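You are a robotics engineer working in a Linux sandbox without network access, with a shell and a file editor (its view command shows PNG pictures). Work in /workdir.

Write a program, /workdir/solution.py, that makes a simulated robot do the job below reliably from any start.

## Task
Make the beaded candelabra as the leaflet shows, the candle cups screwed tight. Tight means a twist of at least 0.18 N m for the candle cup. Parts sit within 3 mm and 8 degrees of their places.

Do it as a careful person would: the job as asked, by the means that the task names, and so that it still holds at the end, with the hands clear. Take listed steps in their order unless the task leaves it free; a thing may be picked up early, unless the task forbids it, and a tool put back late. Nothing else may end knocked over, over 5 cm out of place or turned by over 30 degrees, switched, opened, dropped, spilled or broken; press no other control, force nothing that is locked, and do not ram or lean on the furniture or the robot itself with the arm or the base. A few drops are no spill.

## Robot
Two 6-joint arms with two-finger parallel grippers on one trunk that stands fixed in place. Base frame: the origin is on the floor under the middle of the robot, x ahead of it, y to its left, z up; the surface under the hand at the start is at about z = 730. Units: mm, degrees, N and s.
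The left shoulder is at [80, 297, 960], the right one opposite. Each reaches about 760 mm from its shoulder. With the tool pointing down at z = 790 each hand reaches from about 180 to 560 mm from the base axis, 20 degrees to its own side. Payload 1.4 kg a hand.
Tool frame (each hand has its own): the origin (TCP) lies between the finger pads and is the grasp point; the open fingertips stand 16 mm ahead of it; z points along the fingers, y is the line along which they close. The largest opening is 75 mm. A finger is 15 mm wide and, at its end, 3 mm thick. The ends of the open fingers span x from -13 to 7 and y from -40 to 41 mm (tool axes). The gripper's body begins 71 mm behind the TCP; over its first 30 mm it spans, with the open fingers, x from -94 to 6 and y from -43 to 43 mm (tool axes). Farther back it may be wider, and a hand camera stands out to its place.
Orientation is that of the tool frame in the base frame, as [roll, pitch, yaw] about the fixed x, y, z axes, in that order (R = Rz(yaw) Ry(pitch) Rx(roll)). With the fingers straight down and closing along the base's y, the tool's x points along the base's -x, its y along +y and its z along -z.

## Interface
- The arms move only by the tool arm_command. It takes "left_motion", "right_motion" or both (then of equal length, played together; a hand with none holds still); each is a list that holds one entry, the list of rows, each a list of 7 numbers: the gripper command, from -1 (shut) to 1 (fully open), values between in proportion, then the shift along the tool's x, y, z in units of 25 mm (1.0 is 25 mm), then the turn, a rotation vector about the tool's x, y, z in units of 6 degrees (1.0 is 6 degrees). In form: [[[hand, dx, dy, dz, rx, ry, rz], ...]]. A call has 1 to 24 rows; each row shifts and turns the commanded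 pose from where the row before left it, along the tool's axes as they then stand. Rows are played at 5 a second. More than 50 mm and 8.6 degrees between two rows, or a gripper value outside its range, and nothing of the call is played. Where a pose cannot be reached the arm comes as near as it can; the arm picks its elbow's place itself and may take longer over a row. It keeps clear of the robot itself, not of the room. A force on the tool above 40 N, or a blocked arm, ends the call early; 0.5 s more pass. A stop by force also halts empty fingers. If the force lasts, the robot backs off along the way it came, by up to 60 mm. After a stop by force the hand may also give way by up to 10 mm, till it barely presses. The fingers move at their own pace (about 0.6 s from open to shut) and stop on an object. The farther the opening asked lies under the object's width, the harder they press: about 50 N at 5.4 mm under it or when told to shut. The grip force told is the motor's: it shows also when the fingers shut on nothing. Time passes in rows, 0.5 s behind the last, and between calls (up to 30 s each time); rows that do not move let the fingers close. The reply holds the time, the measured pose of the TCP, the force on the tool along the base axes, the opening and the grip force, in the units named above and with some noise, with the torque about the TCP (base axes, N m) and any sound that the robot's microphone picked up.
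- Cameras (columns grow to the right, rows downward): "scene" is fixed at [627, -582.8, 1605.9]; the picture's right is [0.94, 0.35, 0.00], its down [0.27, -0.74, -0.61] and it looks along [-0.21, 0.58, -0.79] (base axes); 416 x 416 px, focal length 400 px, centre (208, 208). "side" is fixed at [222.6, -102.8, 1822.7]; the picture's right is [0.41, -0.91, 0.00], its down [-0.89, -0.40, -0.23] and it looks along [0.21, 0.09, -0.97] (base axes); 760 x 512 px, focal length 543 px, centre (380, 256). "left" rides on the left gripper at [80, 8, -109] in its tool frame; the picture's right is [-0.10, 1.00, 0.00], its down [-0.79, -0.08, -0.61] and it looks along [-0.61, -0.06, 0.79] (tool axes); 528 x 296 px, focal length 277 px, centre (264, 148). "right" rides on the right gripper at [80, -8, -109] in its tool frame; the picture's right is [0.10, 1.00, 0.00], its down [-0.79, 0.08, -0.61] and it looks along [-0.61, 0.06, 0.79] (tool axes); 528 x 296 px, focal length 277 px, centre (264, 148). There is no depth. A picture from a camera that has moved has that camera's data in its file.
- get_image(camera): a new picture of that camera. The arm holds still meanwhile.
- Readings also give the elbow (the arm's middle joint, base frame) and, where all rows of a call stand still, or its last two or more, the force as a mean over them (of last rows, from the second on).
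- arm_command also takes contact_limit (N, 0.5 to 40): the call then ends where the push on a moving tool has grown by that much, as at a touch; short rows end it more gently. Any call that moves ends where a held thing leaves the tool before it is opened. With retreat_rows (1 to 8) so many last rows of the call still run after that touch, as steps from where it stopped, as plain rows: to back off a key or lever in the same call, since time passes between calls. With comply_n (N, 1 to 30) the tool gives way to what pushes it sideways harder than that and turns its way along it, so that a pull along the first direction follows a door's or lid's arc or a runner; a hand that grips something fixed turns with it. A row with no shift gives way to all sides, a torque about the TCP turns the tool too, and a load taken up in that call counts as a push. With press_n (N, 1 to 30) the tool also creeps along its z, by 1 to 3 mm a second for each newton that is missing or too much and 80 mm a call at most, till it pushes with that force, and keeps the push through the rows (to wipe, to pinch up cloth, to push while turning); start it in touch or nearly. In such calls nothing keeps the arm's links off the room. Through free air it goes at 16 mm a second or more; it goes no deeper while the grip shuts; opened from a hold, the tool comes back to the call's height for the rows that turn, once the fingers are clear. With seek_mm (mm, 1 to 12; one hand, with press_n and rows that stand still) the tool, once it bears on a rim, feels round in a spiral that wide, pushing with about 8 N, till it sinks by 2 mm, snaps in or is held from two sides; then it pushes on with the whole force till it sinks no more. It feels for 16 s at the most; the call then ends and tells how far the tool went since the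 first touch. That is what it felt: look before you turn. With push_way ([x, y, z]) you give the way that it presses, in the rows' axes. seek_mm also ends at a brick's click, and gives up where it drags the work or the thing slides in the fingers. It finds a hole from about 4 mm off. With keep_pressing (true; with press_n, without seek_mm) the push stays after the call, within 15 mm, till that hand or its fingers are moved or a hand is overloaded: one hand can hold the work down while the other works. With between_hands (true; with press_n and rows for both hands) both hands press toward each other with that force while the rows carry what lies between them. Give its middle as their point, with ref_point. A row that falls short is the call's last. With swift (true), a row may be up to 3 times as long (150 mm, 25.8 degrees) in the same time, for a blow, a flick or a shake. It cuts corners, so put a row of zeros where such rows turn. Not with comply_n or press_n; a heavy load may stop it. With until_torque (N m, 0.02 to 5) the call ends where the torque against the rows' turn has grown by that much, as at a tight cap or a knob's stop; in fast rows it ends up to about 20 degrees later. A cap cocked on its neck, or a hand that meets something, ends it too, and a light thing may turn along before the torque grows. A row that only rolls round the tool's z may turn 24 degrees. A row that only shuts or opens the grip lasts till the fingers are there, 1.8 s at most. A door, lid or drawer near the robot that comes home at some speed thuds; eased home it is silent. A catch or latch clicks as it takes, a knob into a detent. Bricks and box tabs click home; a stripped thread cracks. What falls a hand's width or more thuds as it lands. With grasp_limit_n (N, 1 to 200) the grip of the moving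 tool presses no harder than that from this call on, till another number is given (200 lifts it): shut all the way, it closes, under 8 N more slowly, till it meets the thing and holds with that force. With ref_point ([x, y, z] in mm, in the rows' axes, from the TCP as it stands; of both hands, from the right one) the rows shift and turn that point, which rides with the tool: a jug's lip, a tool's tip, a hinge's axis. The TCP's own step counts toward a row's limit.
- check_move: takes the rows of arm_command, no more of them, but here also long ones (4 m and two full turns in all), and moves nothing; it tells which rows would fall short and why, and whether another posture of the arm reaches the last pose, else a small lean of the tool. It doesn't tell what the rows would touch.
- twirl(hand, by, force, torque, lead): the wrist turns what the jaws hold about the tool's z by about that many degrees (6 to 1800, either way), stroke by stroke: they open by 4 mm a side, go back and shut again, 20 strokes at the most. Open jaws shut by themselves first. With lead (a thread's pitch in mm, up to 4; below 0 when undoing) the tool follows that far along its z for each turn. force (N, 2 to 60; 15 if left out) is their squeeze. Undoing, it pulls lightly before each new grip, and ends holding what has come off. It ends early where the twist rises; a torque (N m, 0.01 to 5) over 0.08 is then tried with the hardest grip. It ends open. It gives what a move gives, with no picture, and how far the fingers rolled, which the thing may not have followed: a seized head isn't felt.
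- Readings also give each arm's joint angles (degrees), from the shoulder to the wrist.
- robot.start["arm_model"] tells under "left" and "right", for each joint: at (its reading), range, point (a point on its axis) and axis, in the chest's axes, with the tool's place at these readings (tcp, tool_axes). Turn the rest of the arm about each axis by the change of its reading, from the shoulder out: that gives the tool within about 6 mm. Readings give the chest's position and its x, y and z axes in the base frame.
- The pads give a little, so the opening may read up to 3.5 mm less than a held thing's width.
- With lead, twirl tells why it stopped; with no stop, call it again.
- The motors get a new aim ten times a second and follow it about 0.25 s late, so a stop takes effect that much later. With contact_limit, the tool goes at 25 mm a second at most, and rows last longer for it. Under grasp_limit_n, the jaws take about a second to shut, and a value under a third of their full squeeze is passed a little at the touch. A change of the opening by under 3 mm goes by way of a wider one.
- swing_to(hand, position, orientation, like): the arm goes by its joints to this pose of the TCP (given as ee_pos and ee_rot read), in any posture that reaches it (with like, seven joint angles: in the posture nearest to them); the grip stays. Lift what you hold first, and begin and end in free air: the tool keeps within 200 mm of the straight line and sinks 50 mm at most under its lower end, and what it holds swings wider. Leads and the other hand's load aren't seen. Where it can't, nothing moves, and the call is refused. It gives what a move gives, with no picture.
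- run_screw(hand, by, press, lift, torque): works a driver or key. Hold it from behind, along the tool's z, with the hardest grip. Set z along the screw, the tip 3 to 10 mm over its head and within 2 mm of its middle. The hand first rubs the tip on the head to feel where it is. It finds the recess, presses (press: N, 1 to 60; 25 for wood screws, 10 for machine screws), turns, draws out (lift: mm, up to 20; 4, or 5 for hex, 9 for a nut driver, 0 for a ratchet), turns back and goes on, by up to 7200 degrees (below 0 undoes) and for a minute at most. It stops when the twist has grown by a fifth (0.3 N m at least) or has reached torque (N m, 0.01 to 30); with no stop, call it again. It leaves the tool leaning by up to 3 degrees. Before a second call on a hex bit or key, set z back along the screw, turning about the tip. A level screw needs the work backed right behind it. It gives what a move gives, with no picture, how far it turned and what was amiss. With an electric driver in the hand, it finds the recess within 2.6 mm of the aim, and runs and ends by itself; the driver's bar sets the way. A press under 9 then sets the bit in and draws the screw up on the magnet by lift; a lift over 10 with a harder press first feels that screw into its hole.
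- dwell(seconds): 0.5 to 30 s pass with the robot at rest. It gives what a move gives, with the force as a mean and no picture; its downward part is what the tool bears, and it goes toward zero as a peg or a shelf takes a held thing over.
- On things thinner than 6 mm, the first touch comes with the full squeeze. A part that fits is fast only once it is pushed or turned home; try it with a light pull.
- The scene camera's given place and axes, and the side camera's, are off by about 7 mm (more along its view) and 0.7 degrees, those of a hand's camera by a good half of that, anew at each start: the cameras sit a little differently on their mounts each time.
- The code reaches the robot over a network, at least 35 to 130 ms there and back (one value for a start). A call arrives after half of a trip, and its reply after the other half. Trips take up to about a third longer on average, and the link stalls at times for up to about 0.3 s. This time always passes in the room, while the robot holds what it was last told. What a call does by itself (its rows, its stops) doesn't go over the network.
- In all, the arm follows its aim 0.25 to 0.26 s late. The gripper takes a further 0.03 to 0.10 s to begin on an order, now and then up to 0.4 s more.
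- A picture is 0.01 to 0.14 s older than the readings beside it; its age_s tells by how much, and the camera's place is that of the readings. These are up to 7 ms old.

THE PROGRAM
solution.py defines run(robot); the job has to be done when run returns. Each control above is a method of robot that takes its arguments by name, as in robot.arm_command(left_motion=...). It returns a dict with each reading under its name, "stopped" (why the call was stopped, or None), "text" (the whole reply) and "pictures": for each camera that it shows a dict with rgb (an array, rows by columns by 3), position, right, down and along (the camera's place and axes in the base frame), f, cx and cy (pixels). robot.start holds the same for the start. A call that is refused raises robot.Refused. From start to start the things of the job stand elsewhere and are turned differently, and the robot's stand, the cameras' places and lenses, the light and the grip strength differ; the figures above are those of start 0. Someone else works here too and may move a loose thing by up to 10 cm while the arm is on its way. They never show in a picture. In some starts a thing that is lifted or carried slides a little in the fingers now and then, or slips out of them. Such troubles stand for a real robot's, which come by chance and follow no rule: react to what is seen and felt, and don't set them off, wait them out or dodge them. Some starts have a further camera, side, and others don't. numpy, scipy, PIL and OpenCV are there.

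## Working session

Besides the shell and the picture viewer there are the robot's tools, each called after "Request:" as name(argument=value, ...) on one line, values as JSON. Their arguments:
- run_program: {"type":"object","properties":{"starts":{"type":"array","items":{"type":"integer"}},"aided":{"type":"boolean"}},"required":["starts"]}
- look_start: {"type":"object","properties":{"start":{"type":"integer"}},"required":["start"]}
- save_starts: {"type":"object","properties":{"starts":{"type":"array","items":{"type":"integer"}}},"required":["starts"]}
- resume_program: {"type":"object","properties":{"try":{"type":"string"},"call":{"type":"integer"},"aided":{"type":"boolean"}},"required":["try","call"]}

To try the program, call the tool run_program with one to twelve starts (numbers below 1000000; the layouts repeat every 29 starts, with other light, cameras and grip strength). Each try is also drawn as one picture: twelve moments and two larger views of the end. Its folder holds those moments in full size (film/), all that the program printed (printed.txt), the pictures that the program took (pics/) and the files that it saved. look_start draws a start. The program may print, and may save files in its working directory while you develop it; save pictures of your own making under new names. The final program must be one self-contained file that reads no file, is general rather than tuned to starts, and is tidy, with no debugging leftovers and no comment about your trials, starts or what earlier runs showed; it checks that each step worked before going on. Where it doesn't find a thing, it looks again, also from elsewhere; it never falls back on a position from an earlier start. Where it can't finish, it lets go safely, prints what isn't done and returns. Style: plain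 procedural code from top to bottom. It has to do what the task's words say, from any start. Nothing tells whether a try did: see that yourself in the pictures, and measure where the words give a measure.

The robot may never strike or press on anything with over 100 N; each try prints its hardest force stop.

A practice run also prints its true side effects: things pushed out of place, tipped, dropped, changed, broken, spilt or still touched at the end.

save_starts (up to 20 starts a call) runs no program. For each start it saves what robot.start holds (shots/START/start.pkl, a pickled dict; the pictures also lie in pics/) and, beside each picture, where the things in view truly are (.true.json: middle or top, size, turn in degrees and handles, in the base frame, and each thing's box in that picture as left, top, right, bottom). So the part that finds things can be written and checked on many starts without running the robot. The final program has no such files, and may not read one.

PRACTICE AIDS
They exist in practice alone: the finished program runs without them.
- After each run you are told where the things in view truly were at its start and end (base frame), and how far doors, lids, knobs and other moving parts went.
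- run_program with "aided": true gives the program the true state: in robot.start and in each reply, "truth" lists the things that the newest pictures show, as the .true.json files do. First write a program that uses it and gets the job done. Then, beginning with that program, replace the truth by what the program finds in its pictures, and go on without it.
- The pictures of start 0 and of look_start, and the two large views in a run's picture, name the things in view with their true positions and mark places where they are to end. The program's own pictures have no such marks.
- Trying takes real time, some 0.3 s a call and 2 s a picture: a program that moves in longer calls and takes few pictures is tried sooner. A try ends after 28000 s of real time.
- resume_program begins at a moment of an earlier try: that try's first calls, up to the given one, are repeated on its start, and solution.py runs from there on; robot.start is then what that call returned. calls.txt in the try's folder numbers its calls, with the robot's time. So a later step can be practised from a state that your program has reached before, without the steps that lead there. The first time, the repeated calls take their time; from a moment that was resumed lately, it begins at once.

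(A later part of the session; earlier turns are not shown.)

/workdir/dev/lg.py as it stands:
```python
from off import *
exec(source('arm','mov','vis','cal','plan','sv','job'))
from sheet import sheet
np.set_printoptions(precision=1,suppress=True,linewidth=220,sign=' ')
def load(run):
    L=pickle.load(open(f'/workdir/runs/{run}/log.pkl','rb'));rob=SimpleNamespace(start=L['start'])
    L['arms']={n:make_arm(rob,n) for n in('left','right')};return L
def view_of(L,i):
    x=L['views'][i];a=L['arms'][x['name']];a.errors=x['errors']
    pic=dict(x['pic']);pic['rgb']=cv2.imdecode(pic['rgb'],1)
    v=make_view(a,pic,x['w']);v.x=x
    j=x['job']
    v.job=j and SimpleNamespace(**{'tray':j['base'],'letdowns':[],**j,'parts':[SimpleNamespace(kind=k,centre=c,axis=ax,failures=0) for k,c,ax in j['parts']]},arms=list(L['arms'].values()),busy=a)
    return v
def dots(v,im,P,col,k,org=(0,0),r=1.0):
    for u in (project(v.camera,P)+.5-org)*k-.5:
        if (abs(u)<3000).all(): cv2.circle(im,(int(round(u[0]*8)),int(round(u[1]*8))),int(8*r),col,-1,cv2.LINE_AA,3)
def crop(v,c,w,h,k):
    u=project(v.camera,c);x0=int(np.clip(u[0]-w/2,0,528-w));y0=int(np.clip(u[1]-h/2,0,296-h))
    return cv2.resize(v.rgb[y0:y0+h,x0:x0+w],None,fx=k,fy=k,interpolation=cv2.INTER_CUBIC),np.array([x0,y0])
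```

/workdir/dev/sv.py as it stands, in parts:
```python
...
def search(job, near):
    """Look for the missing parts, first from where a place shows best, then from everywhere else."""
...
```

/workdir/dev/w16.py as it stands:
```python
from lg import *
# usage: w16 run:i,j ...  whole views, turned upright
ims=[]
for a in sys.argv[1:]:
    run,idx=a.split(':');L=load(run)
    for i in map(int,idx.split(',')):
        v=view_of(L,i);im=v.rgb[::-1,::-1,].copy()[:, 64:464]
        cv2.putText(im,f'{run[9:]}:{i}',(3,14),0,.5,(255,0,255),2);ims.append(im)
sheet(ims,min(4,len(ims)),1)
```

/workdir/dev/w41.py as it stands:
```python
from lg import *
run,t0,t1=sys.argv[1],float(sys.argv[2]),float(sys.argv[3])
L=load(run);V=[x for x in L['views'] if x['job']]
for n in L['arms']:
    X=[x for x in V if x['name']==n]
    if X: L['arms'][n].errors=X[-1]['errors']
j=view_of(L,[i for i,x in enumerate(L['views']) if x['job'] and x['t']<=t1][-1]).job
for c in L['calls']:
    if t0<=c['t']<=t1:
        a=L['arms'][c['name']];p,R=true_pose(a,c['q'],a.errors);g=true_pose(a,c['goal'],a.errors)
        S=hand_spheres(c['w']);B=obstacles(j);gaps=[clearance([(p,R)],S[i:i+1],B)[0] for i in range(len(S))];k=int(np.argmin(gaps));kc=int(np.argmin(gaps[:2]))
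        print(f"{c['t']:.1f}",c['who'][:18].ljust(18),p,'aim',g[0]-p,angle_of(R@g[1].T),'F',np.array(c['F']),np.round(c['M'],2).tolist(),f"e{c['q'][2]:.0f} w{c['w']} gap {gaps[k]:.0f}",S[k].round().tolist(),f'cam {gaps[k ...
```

```bash
cd /workdir; n=$(grep -n "FIT dish 1" runs/023_start107/out.txt | cut -d: -f1); grep -n -E "FIT" runs/023_start107/out.txt | cut -c1-70 | tr '\n' ';'; echo; sed -n "$((n)),$((n+75))p" runs/023_start107/out.txt | cut -c1-240
```

```text
14:  90.8 #76 == FIT blue 1 True cpu 11;23: 120.0 #97 == FIT blue -1 True cpu 12;32: 146.4 #118 == FIT green 0 True cpu 13;41: 175.9 #140 == FIT white 1 True cpu 15;50: 205.7 #161 == FIT white -1 True cpu 16;59: 235.5 #184 == FIT white 0 True cpu 17;68: 260.8 #205 == FIT orange 1 True cpu 18;77: 288.0 #227 == FIT orange -1 True cpu 20;86: 317.0 #248 == FIT red 0 True cpu 21;103: 365.5 #284 == FIT orange 0 True cpu 23;112: 395.1 #306 == FIT red 0 True cpu 24;121: 423.9 #328 == FIT blue 0 True cpu 25;130: 451.4 #349 == FIT dish 1 True cpu 27;139: 480.8 #370 == FIT dish -1 True cpu 28;148: 504.4 #390 == FIT dish 0 True cpu 29;590:1171.4 #925 == FIT cup 1 False cpu 92;
 451.4 #349 == FIT dish 1 True cpu 27
 451.4 #349 PLAN dish (-1,) right [ 708.1 -402.8  734.9] h-9 t43 lift 0 cost 0.7 onto 20
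 458.9 #353  look v80 1.02 moved [ 0.9  2.5  0.4] axis [ 0.  0.  1.] 
 462.4 #356  close v81 True [ 0.1  1.6 -0.5]  elbow 44
 466.7 #359  take [ 2.3 -0.  10.7] w 43.2 [(44.0, 6.6), (43.2, 56.2)]
 472.2 #363  held v82 1.14 [ 2.7 -0.4 11.9] lean [-0.1  0.7] 
 472.2 #363  rod 0.47 [-1.4  0.9  0.4] hl [-1.   1.3  0.4]
 478.3 #367  FEEL dish True [ -1.1  -0.7 -13.5] F [1.8, 0.2, -0.9]
 480.8 #370  seen v83 1.01 1.3 
 480.8 #370 == FIT dish -1 True cpu 28
 480.8 #370 PLAN dish (0,) right [ 353.1   41.3  735. ] h49 t32 lift 0 cost 0.2 onto 27
 484.2 #373  look v84 1.04 moved [ 1.3  0.1 -0.1] axis [ 0.  0.  1.] 
 487.7 #376  close v85 True [-0.5 -0.5  1.5]  elbow 111
 491.8 #379  take [ 5.6 -0.  10.3] w 42.8 [(43.6, 7.0), (42.8, 53.0)]
 495.9 #383  held v86 1.05 [ 5.9 -0.2 10.4] lean [-0.3 -0.4] 
 495.9 #383  rod 0.57 [-1.   1.1 -0.1] hl [-0.4  1.5 -0.1]
 502.1 #387  FEEL dish True [  0.2   0.5 -13.4] F [0.4, 0.2, 0.6]
 504.4 #390  seen v87 1.08 0.5 
 504.4 #390 == FIT dish 0 True cpu 29
 504.4 #390 PLAN cup (1,) right [ 352.   164.   747.8] h58 t38 lift 0 cost 0.2 onto 22
 510.0 #394  look v88 1.06 moved [ 1.2  0.2 -1.7] axis [ 0.  0.  1.] 
 513.5 #397  close v89 True [ 0.2 -0.3 -0.3]  elbow 87
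 517.1 #400  take [ 5.1 -0.  10.9] w 25.6 [(26.4, 9.0), (25.6, 55.3)]
 521.2 #404  held v90 1.06 [ 5.  -0.  10.4] lean [ 0.3 -0.2] 
 521.2 #404  rod 0.50 [-1.8 -0.6  0.7] hl [-1.8  0.1  0.7]
 527.4 #408  FEEL cup False [  2.    0.1 -10.2] F [-3.5, -2.2, 3.7]
 529.7 #411  held v91 1.03 [ 5.2 -0.1  9.7] lean [ 2.3  0.9] 
 529.7 #411  rod 0.31 [-3.4 -1.6  1. ] hl [-3.7 -0.2  1. ]
 529.7 #411  base v91 x1 0.48 [529.4 -56.6   2. ] [-1.5 -1.5  2. ]
 529.7 #411  rod 0.52 [-1.5  0.   1.3] hl [-1.3  0.6  1.3]
 536.3 #415  FEEL cup False [  1.1   0.4 -10. ] F [1.8, 1.6, 3.8]
 538.8 #418  held v92 0.65 [ 5.3 -0.  10.2] lean [ 6.4 -1.1] 
 538.8 #418  rod 0.02 [ 2.6 -3.   2.8] hl [ 1.2 -3.8  2.8]
 538.8 #418  base v92 x1 0.11 [529.4 -56.6   2. ] [-1.5 -1.5  2. ]
 538.8 #418  rod 0.02 [ 2.6 -3.   2.8] hl [ 1.2 -3.8  2.8]
 549.8 #427  base v93 x4 0.10 [ 763. -154.    0.] [232.1 -98.9  -0. ]
 549.8 #427 REGAIN [529.4 -56.6   2. ] [-1.5 -1.5  2. ]
 549.8 #428  held v97 0.58 [ 8.4 -0.3  8.3] lean [ 26.7   1.8] 
 549.8 #428 PUT (array([349.1,  -0.5, 759.8]), 46, array([ 0.,  0.,  1.]))
 553.6 #429 TEXT ['stops so far: 1, the hardest at 40 N']
 553.6 #429   stop travel<put_down stopped in row 7 (right hand): the force on the tool passed its limit at 40 N (the readings are p [ 375.9   21.4  851.5] F [-4.4, -2.1, 2.4] w 25.6
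 554.7 #430 TEXT ['stops so far: 1, the hardest at 40 N']
 554.7 #431  held v98 0.57 [ 7.5 -0.1  6.5] lean [ 6.5  2.4] 
 554.7 #431 PUT (array([ 351.2,    1.4,  757.9]), 46, array([-0.,  0.,  1.]))
 556.2 #432 TEXT ['stops so far: 2, the hardest at 41 N']
 556.2 #432   stop travel<put_down stopped in row 3 (right hand): the force on the tool passed its limit at 41 N (the readings are p [ 350.2    5.1  849.8] F [-3.3, -1.5, 2.2] w 25.6
 557.4 #433 TEXT ['stops so far: 2, the hardest at 41 N']
 557.4 #434  held v99 0.57 [ 7.4 -0.1  3.5] lean [ 5.9  3.9] 
 557.4 #434 PUT (array([ 352.4,    2.7,  755.5]), 46, array([-0.,  0.,  1.]))
 558.8 #435 TEXT ['stops so far: 3, the hardest at 54 N']
 558.8 #435   stop travel<put_down stopped in row 2 (right hand): the force on the tool passed its limit at 54 N (the readings are p [330.   -2.1 843.6] F [1.0, -0.9, -2.8] w 24.8
 559.9 #436 TEXT ['stops so far: 3, the hardest at 54 N']
 561.4 #437 TEXT ['stops so far: 3, the hardest at 54 N']
 561.4 #437   stop sink<put_down stopped in row 4 (right hand): the force on the tool changed by as much as was asked; the comma p [297.5 -34.2 847. ] F [1.7, 3.0, -7.4] w 24.8
 562.6 #438 TEXT ['stops so far: 3, the hardest at 54 N']
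 563.8 #439 TEXT ['stops so far: 3, the hardest at 54 N']
 565.3 #440 TEXT ['stops so far: 3, the hardest at 54 N']
 566.8 #442 TEXT ['stops so far: 3, the hardest at 54 N']
 569.6 #444 TEXT ['stops so far: 3, the hardest at 54 N']
 571.8 #445 TEXT ['stops so far: 3, the hardest at 54 N']
 574.2 #447 TEXT ['stops so far: 3, the hardest at 54 N']
 575.6 #449 TEXT ['stops so far: 3, the hardest at 54 N']
 577.3 #451 TEXT ['stops so far: 3, the hardest at 54 N']
 578.9 #453 TEXT ['stops so far: 3, the hardest at 54 N']
 580.5 #454 TEXT ['stops so far: 3, the hardest at 54 N']
 582.1 #456 TEXT ['stops so far: 3, the hardest at 54 N']
 585.1 #458 TEXT ['stops so far: 3, the hardest at 54 N']
 587.4 #460 TEXT ['stops so far: 3, the hardest at 54 N']
 589.5 #462 TEXT ['stops so far: 3, the hardest at 54 N']
 592.1 #464 TEXT ['stops so far: 3, the hardest at 54 N']
 593.9 #466 TEXT ['stops so far: 3, the hardest at 54 N']
 596.4 #468 TEXT ['stops so far: 3, the hardest at 54 N']
 598.8 #470 TEXT ['stops so far: 3, the hardest at 54 N']
 601.3 #472 TEXT ['stops so far: 3, the hardest at 54 N']
 602.9 #474 TEXT ['stops so far: 3, the hardest at 54 N']
 605.9 #476 TEXT ['stops so far: 3, the hardest at 54 N']
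```

View /workdir/runs/023_start107/film.png

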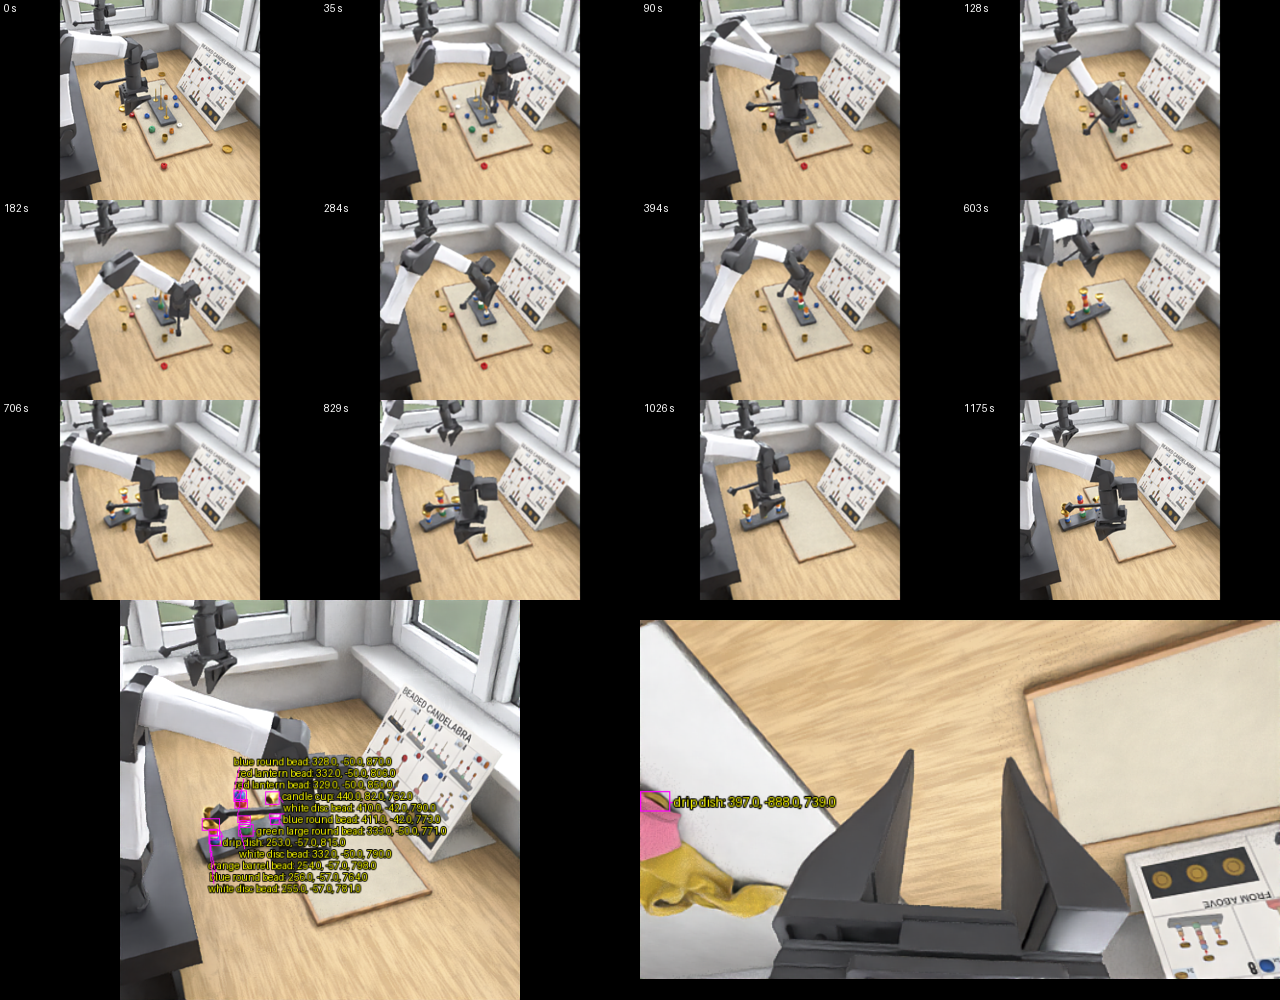

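```bash
cd /workdir; for r in 013 014 015 023; do echo $r; grep -h "FEEL cup" runs/${r}_start*/out.txt | python3 -c "
import sys,re
o=[]
for l in sys.stdin:
    m=re.search(r'cup (\w+) \[(.*?)\] F \[(.*?)\]',l);v=[float(x) for x in m[2].split()];o.append((v[2],m[1][0],round((v[0]**2+v[1]**2)**.5,1),float(m[3].split(',')[2])))
print(' '.join(f'{a}{b}/{c}/{d:.0f}' for a,b,c,d in sorted(o)))"; done; python3 dev/w16.py 023_start107:90,91,92,93,97,98; python3 dev/w41.py 023_start107 520 542 | cut -c1-150
```

```text
013
-29.8F/26.5/-1 -18.5F/11.8/2 -8.0F/33.6/2 -7.9T/0.8/5 -7.6T/0.7/5 -6.6T/1.3/-1 -6.4T/0.4/7 -6.3T/1.1/-2 -6.1T/1.9/-1 -5.9T/1.1/2 -5.9T/1.2/-1 -5.4T/1.2/0 -5.0T/0.4/-1 -5.0T/0.8/-3 -4.7T/1.1/-0 -0.3F/1.5/5 19.0F/50.2/22
014
-9.0T/0.9/5 -8.8T/1.3/8 -8.7T/0.2/5 -8.7T/1.2/5 -8.5T/1.0/7 -8.2T/1.0/0 -8.1T/0.4/2 -8.1T/1.6/5 -8.0T/2.1/3 -7.9T/0.7/1 -7.8T/1.0/0 -7.7T/0.3/0 -7.7T/1.1/8 -7.7T/1.2/2 -7.6T/0.4/0 -7.6T/1.5/-0 -7.5T/0.3/3 -7.5T/1.3/-1 -7.4T/1.4/2 -7.4T/1.8/1 -7.3T/0.9/-1 -6.9T/1.5/-1 -6.5T/1.0/2 -4.5T/1.9/-2 -2.4F/0.8/-1 -0.6F/4.8/2
015
-9.8F/3.1/6 -9.4T/3.9/3 -9.0T/1.4/5 -8.8T/1.0/2 -8.7T/0.9/7 -8.7T/1.5/-1 -8.6T/0.7/9 -8.6T/1.7/4 -8.6T/3.8/-2 -8.4T/1.4/8 -8.3T/1.2/1 -8.3T/1.4/0 -8.2T/0.5/3 -8.0T/0.5/3 -7.8T/0.6/1 -7.4T/1.0/-1 -7.4T/1.6/9 -7.2T/0.9/1 -7.2T/2.1/-0 -7.1T/1.8/2 -7.0T/1.0/1 -6.8T/0.6/-1 -6.7T/1.5/-0 -6.6T/0.5/-0 -3.6T/0.5/-0 -3.2F/0.4/-1 -3.2F/0.5/4
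023
-10.2F/2.0/4 -10.0F/1.2/4 -9.8F/1.9/6 -8.9T/0.9/2 -8.9T/1.7/2 -8.6T/1.5/6 -8.5T/0.8/5 -8.5T/1.1/7 -8.4T/0.6/2 -8.4T/1.5/1 -8.2T/1.0/0 -8.1T/0.2/1 -8.0T/1.8/6 -7.9T/0.9/2 -7.9T/0.9/6 -7.9T/1.4/2 -7.9T/1.4/5 -7.9T/1.7/2 -7.8T/2.8/0 -7.7T/0.5/1 -7.7T/0.6/4 -7.7T/1.7/6 -7.4T/0.7/1 -7.2T/0.4/-0 -7.1T/0.4/0 -7.1T/0.6/6 -7.1T/1.1/1 -7.0T/1.1/0 -6.9T/1.1/2 -6.9T/1.2/1 -6.6T/2.0/1 -6.4T/1.2/2 -6.2T/0.2/-1 -6.2T/0.7/0 -6.2T/1.8/2 -6.1T/0.1/-1 -3.2F/1.4/1 -2.1F/0.5/1 -1.6F/0.5/0 0.2F/4.5/2
520.0 travel<thread      [ 504.4   11.7  884.1] aim [ 0.8  0.6  1. ] [-0.2  0.1  0.2] F [ 2.5  1.5 -1.2] [-0.04, -0.03, -0.01] e78 w25.6 gap 29 [0.0, 
521.2 thread<fit_part    [ 526.7   21.4  875.7] aim [ 1.6  0.5 -2.5] [-0.1 -0.2 -0.1] F [-3.2 -1.8  0.1] [0.02, -0.03, -0.04] e70 w25.6 gap 25 [-4.0, 
522.3 steer<feel_for_tip [ 526.8   20.8  868.3] aim [ 1.6  1.1 -2.3] [-0.2  0.  -0.1] F [-3.1 -1.2 -0.3] [-0.03, 0.04, -0.01] e70 w25.6 gap 21 [-4.0, 
523.1 steer<feel_for_tip [ 527.9   20.3  865.4] aim [ 0.7  2.2 -3.1] [-0.2  0.1 -0.1] F [-0.5  0.5  0.6] [-0.01, 0.01, 0.0] e70 w25.6 gap 19 [-4.0, -2
526.3 feel_for_tip<threa [ 527.1   23.1  857.1] aim [ 0.1  0.1 -3.6] [ 0.1 -0.2 -0. ] F [-3.4 -1.9 -0.8] [0.03, -0.07, 0.03] e72 w25.6 gap 15 [4.0, -1
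527.4 feel_for_tip<threa [ 528.6   22.2  851.3] aim [-0.   0.3 -5. ] [-0.1 -0.4  0.1] F [-3.5 -2.2  3.7] [-0.16, 0.12, 0.01] e72 w25.6 gap 10 [4.0, 15
529.0 thread<fit_part    [ 526.6   21.5  873.8] aim [ 1.9  0.6 -0.6] [-0.1  0.1  0.2] F [-0.1  0.9 -1. ] [0.04, 0.02, 0.01] e69 w25.6 gap 24 [-4.0, -2
529.7 steer<thread       [ 526.9   21.   873.5] aim [ 1.9  0.9 -0.4] [-0.1  0.1  0.1] F [-0.2  0.9 -1.1] [-0.01, -0.01, 0.01] e69 w25.6 gap 24 [-4.0, 
531.1 steer<feel_for_tip [ 522.8   20.3  868.9] aim [ 2.3  1.2 -0.7] [-0.3  0.4  0.1] F [ 2.8  3.1 -1. ] [0.01, 0.02, 0.0] e71 w25.6 gap 22 [-4.0, -23
531.9 steer<feel_for_tip [ 524.    20.9  867.2] aim [ 1.7  1.  -3.2] [-0.1  0.1  0.2] F [-0.2  0.5  0.8] [-0.01, 0.06, 0.01] e71 w25.6 gap 22 [-4.0, -
535.1 feel_for_tip<threa [ 523.3   22.   857.4] aim [ 1.   0.8 -2.3] [ 0.1 -0.1  0.1] F [-3.3 -2.7 -0.7] [0.0, 0.01, -0.01] e73 w25.6 gap 15 [4.0, -15
536.3 feel_for_tip<threa [ 524.9   21.7  851.6] aim [ 0.5  0.1 -3.7] [ 0.  -0.2  0.1] F [ 1.8  1.6  3.8] [-0.21, 0.32, 0.02] e73 w25.6 gap 10 [4.0, 15
537.8 thread<fit_part    [ 510.1   16.4  857.9] aim [ 14.8   5.4  15.3] [-1.2  4.1 -0.1] F [ -0.2   0.  -11.1] [0.52, -0.09, -0.01] e71 w25.6 gap 16 [
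538.8 steer<thread       [ 518.4   25.7  873.1] aim [ 8.7 -5.3  2.6] [ 1.7  2.9  0.1] F [ -7.8  -5.2 -14. ] [0.86, 0.25, 0.03] e62 w26.0 gap 26 [4.0, 
542.0 travel<views_from  [ 510.9   11.5  957. ] aim [ 16.1   8.9   7.9] [-2.2  3.4  0.7] F [  8.3   4.9 -10.6] [-0.11, 0.37, -0.02] e42 w25.6 gap 58 [
```

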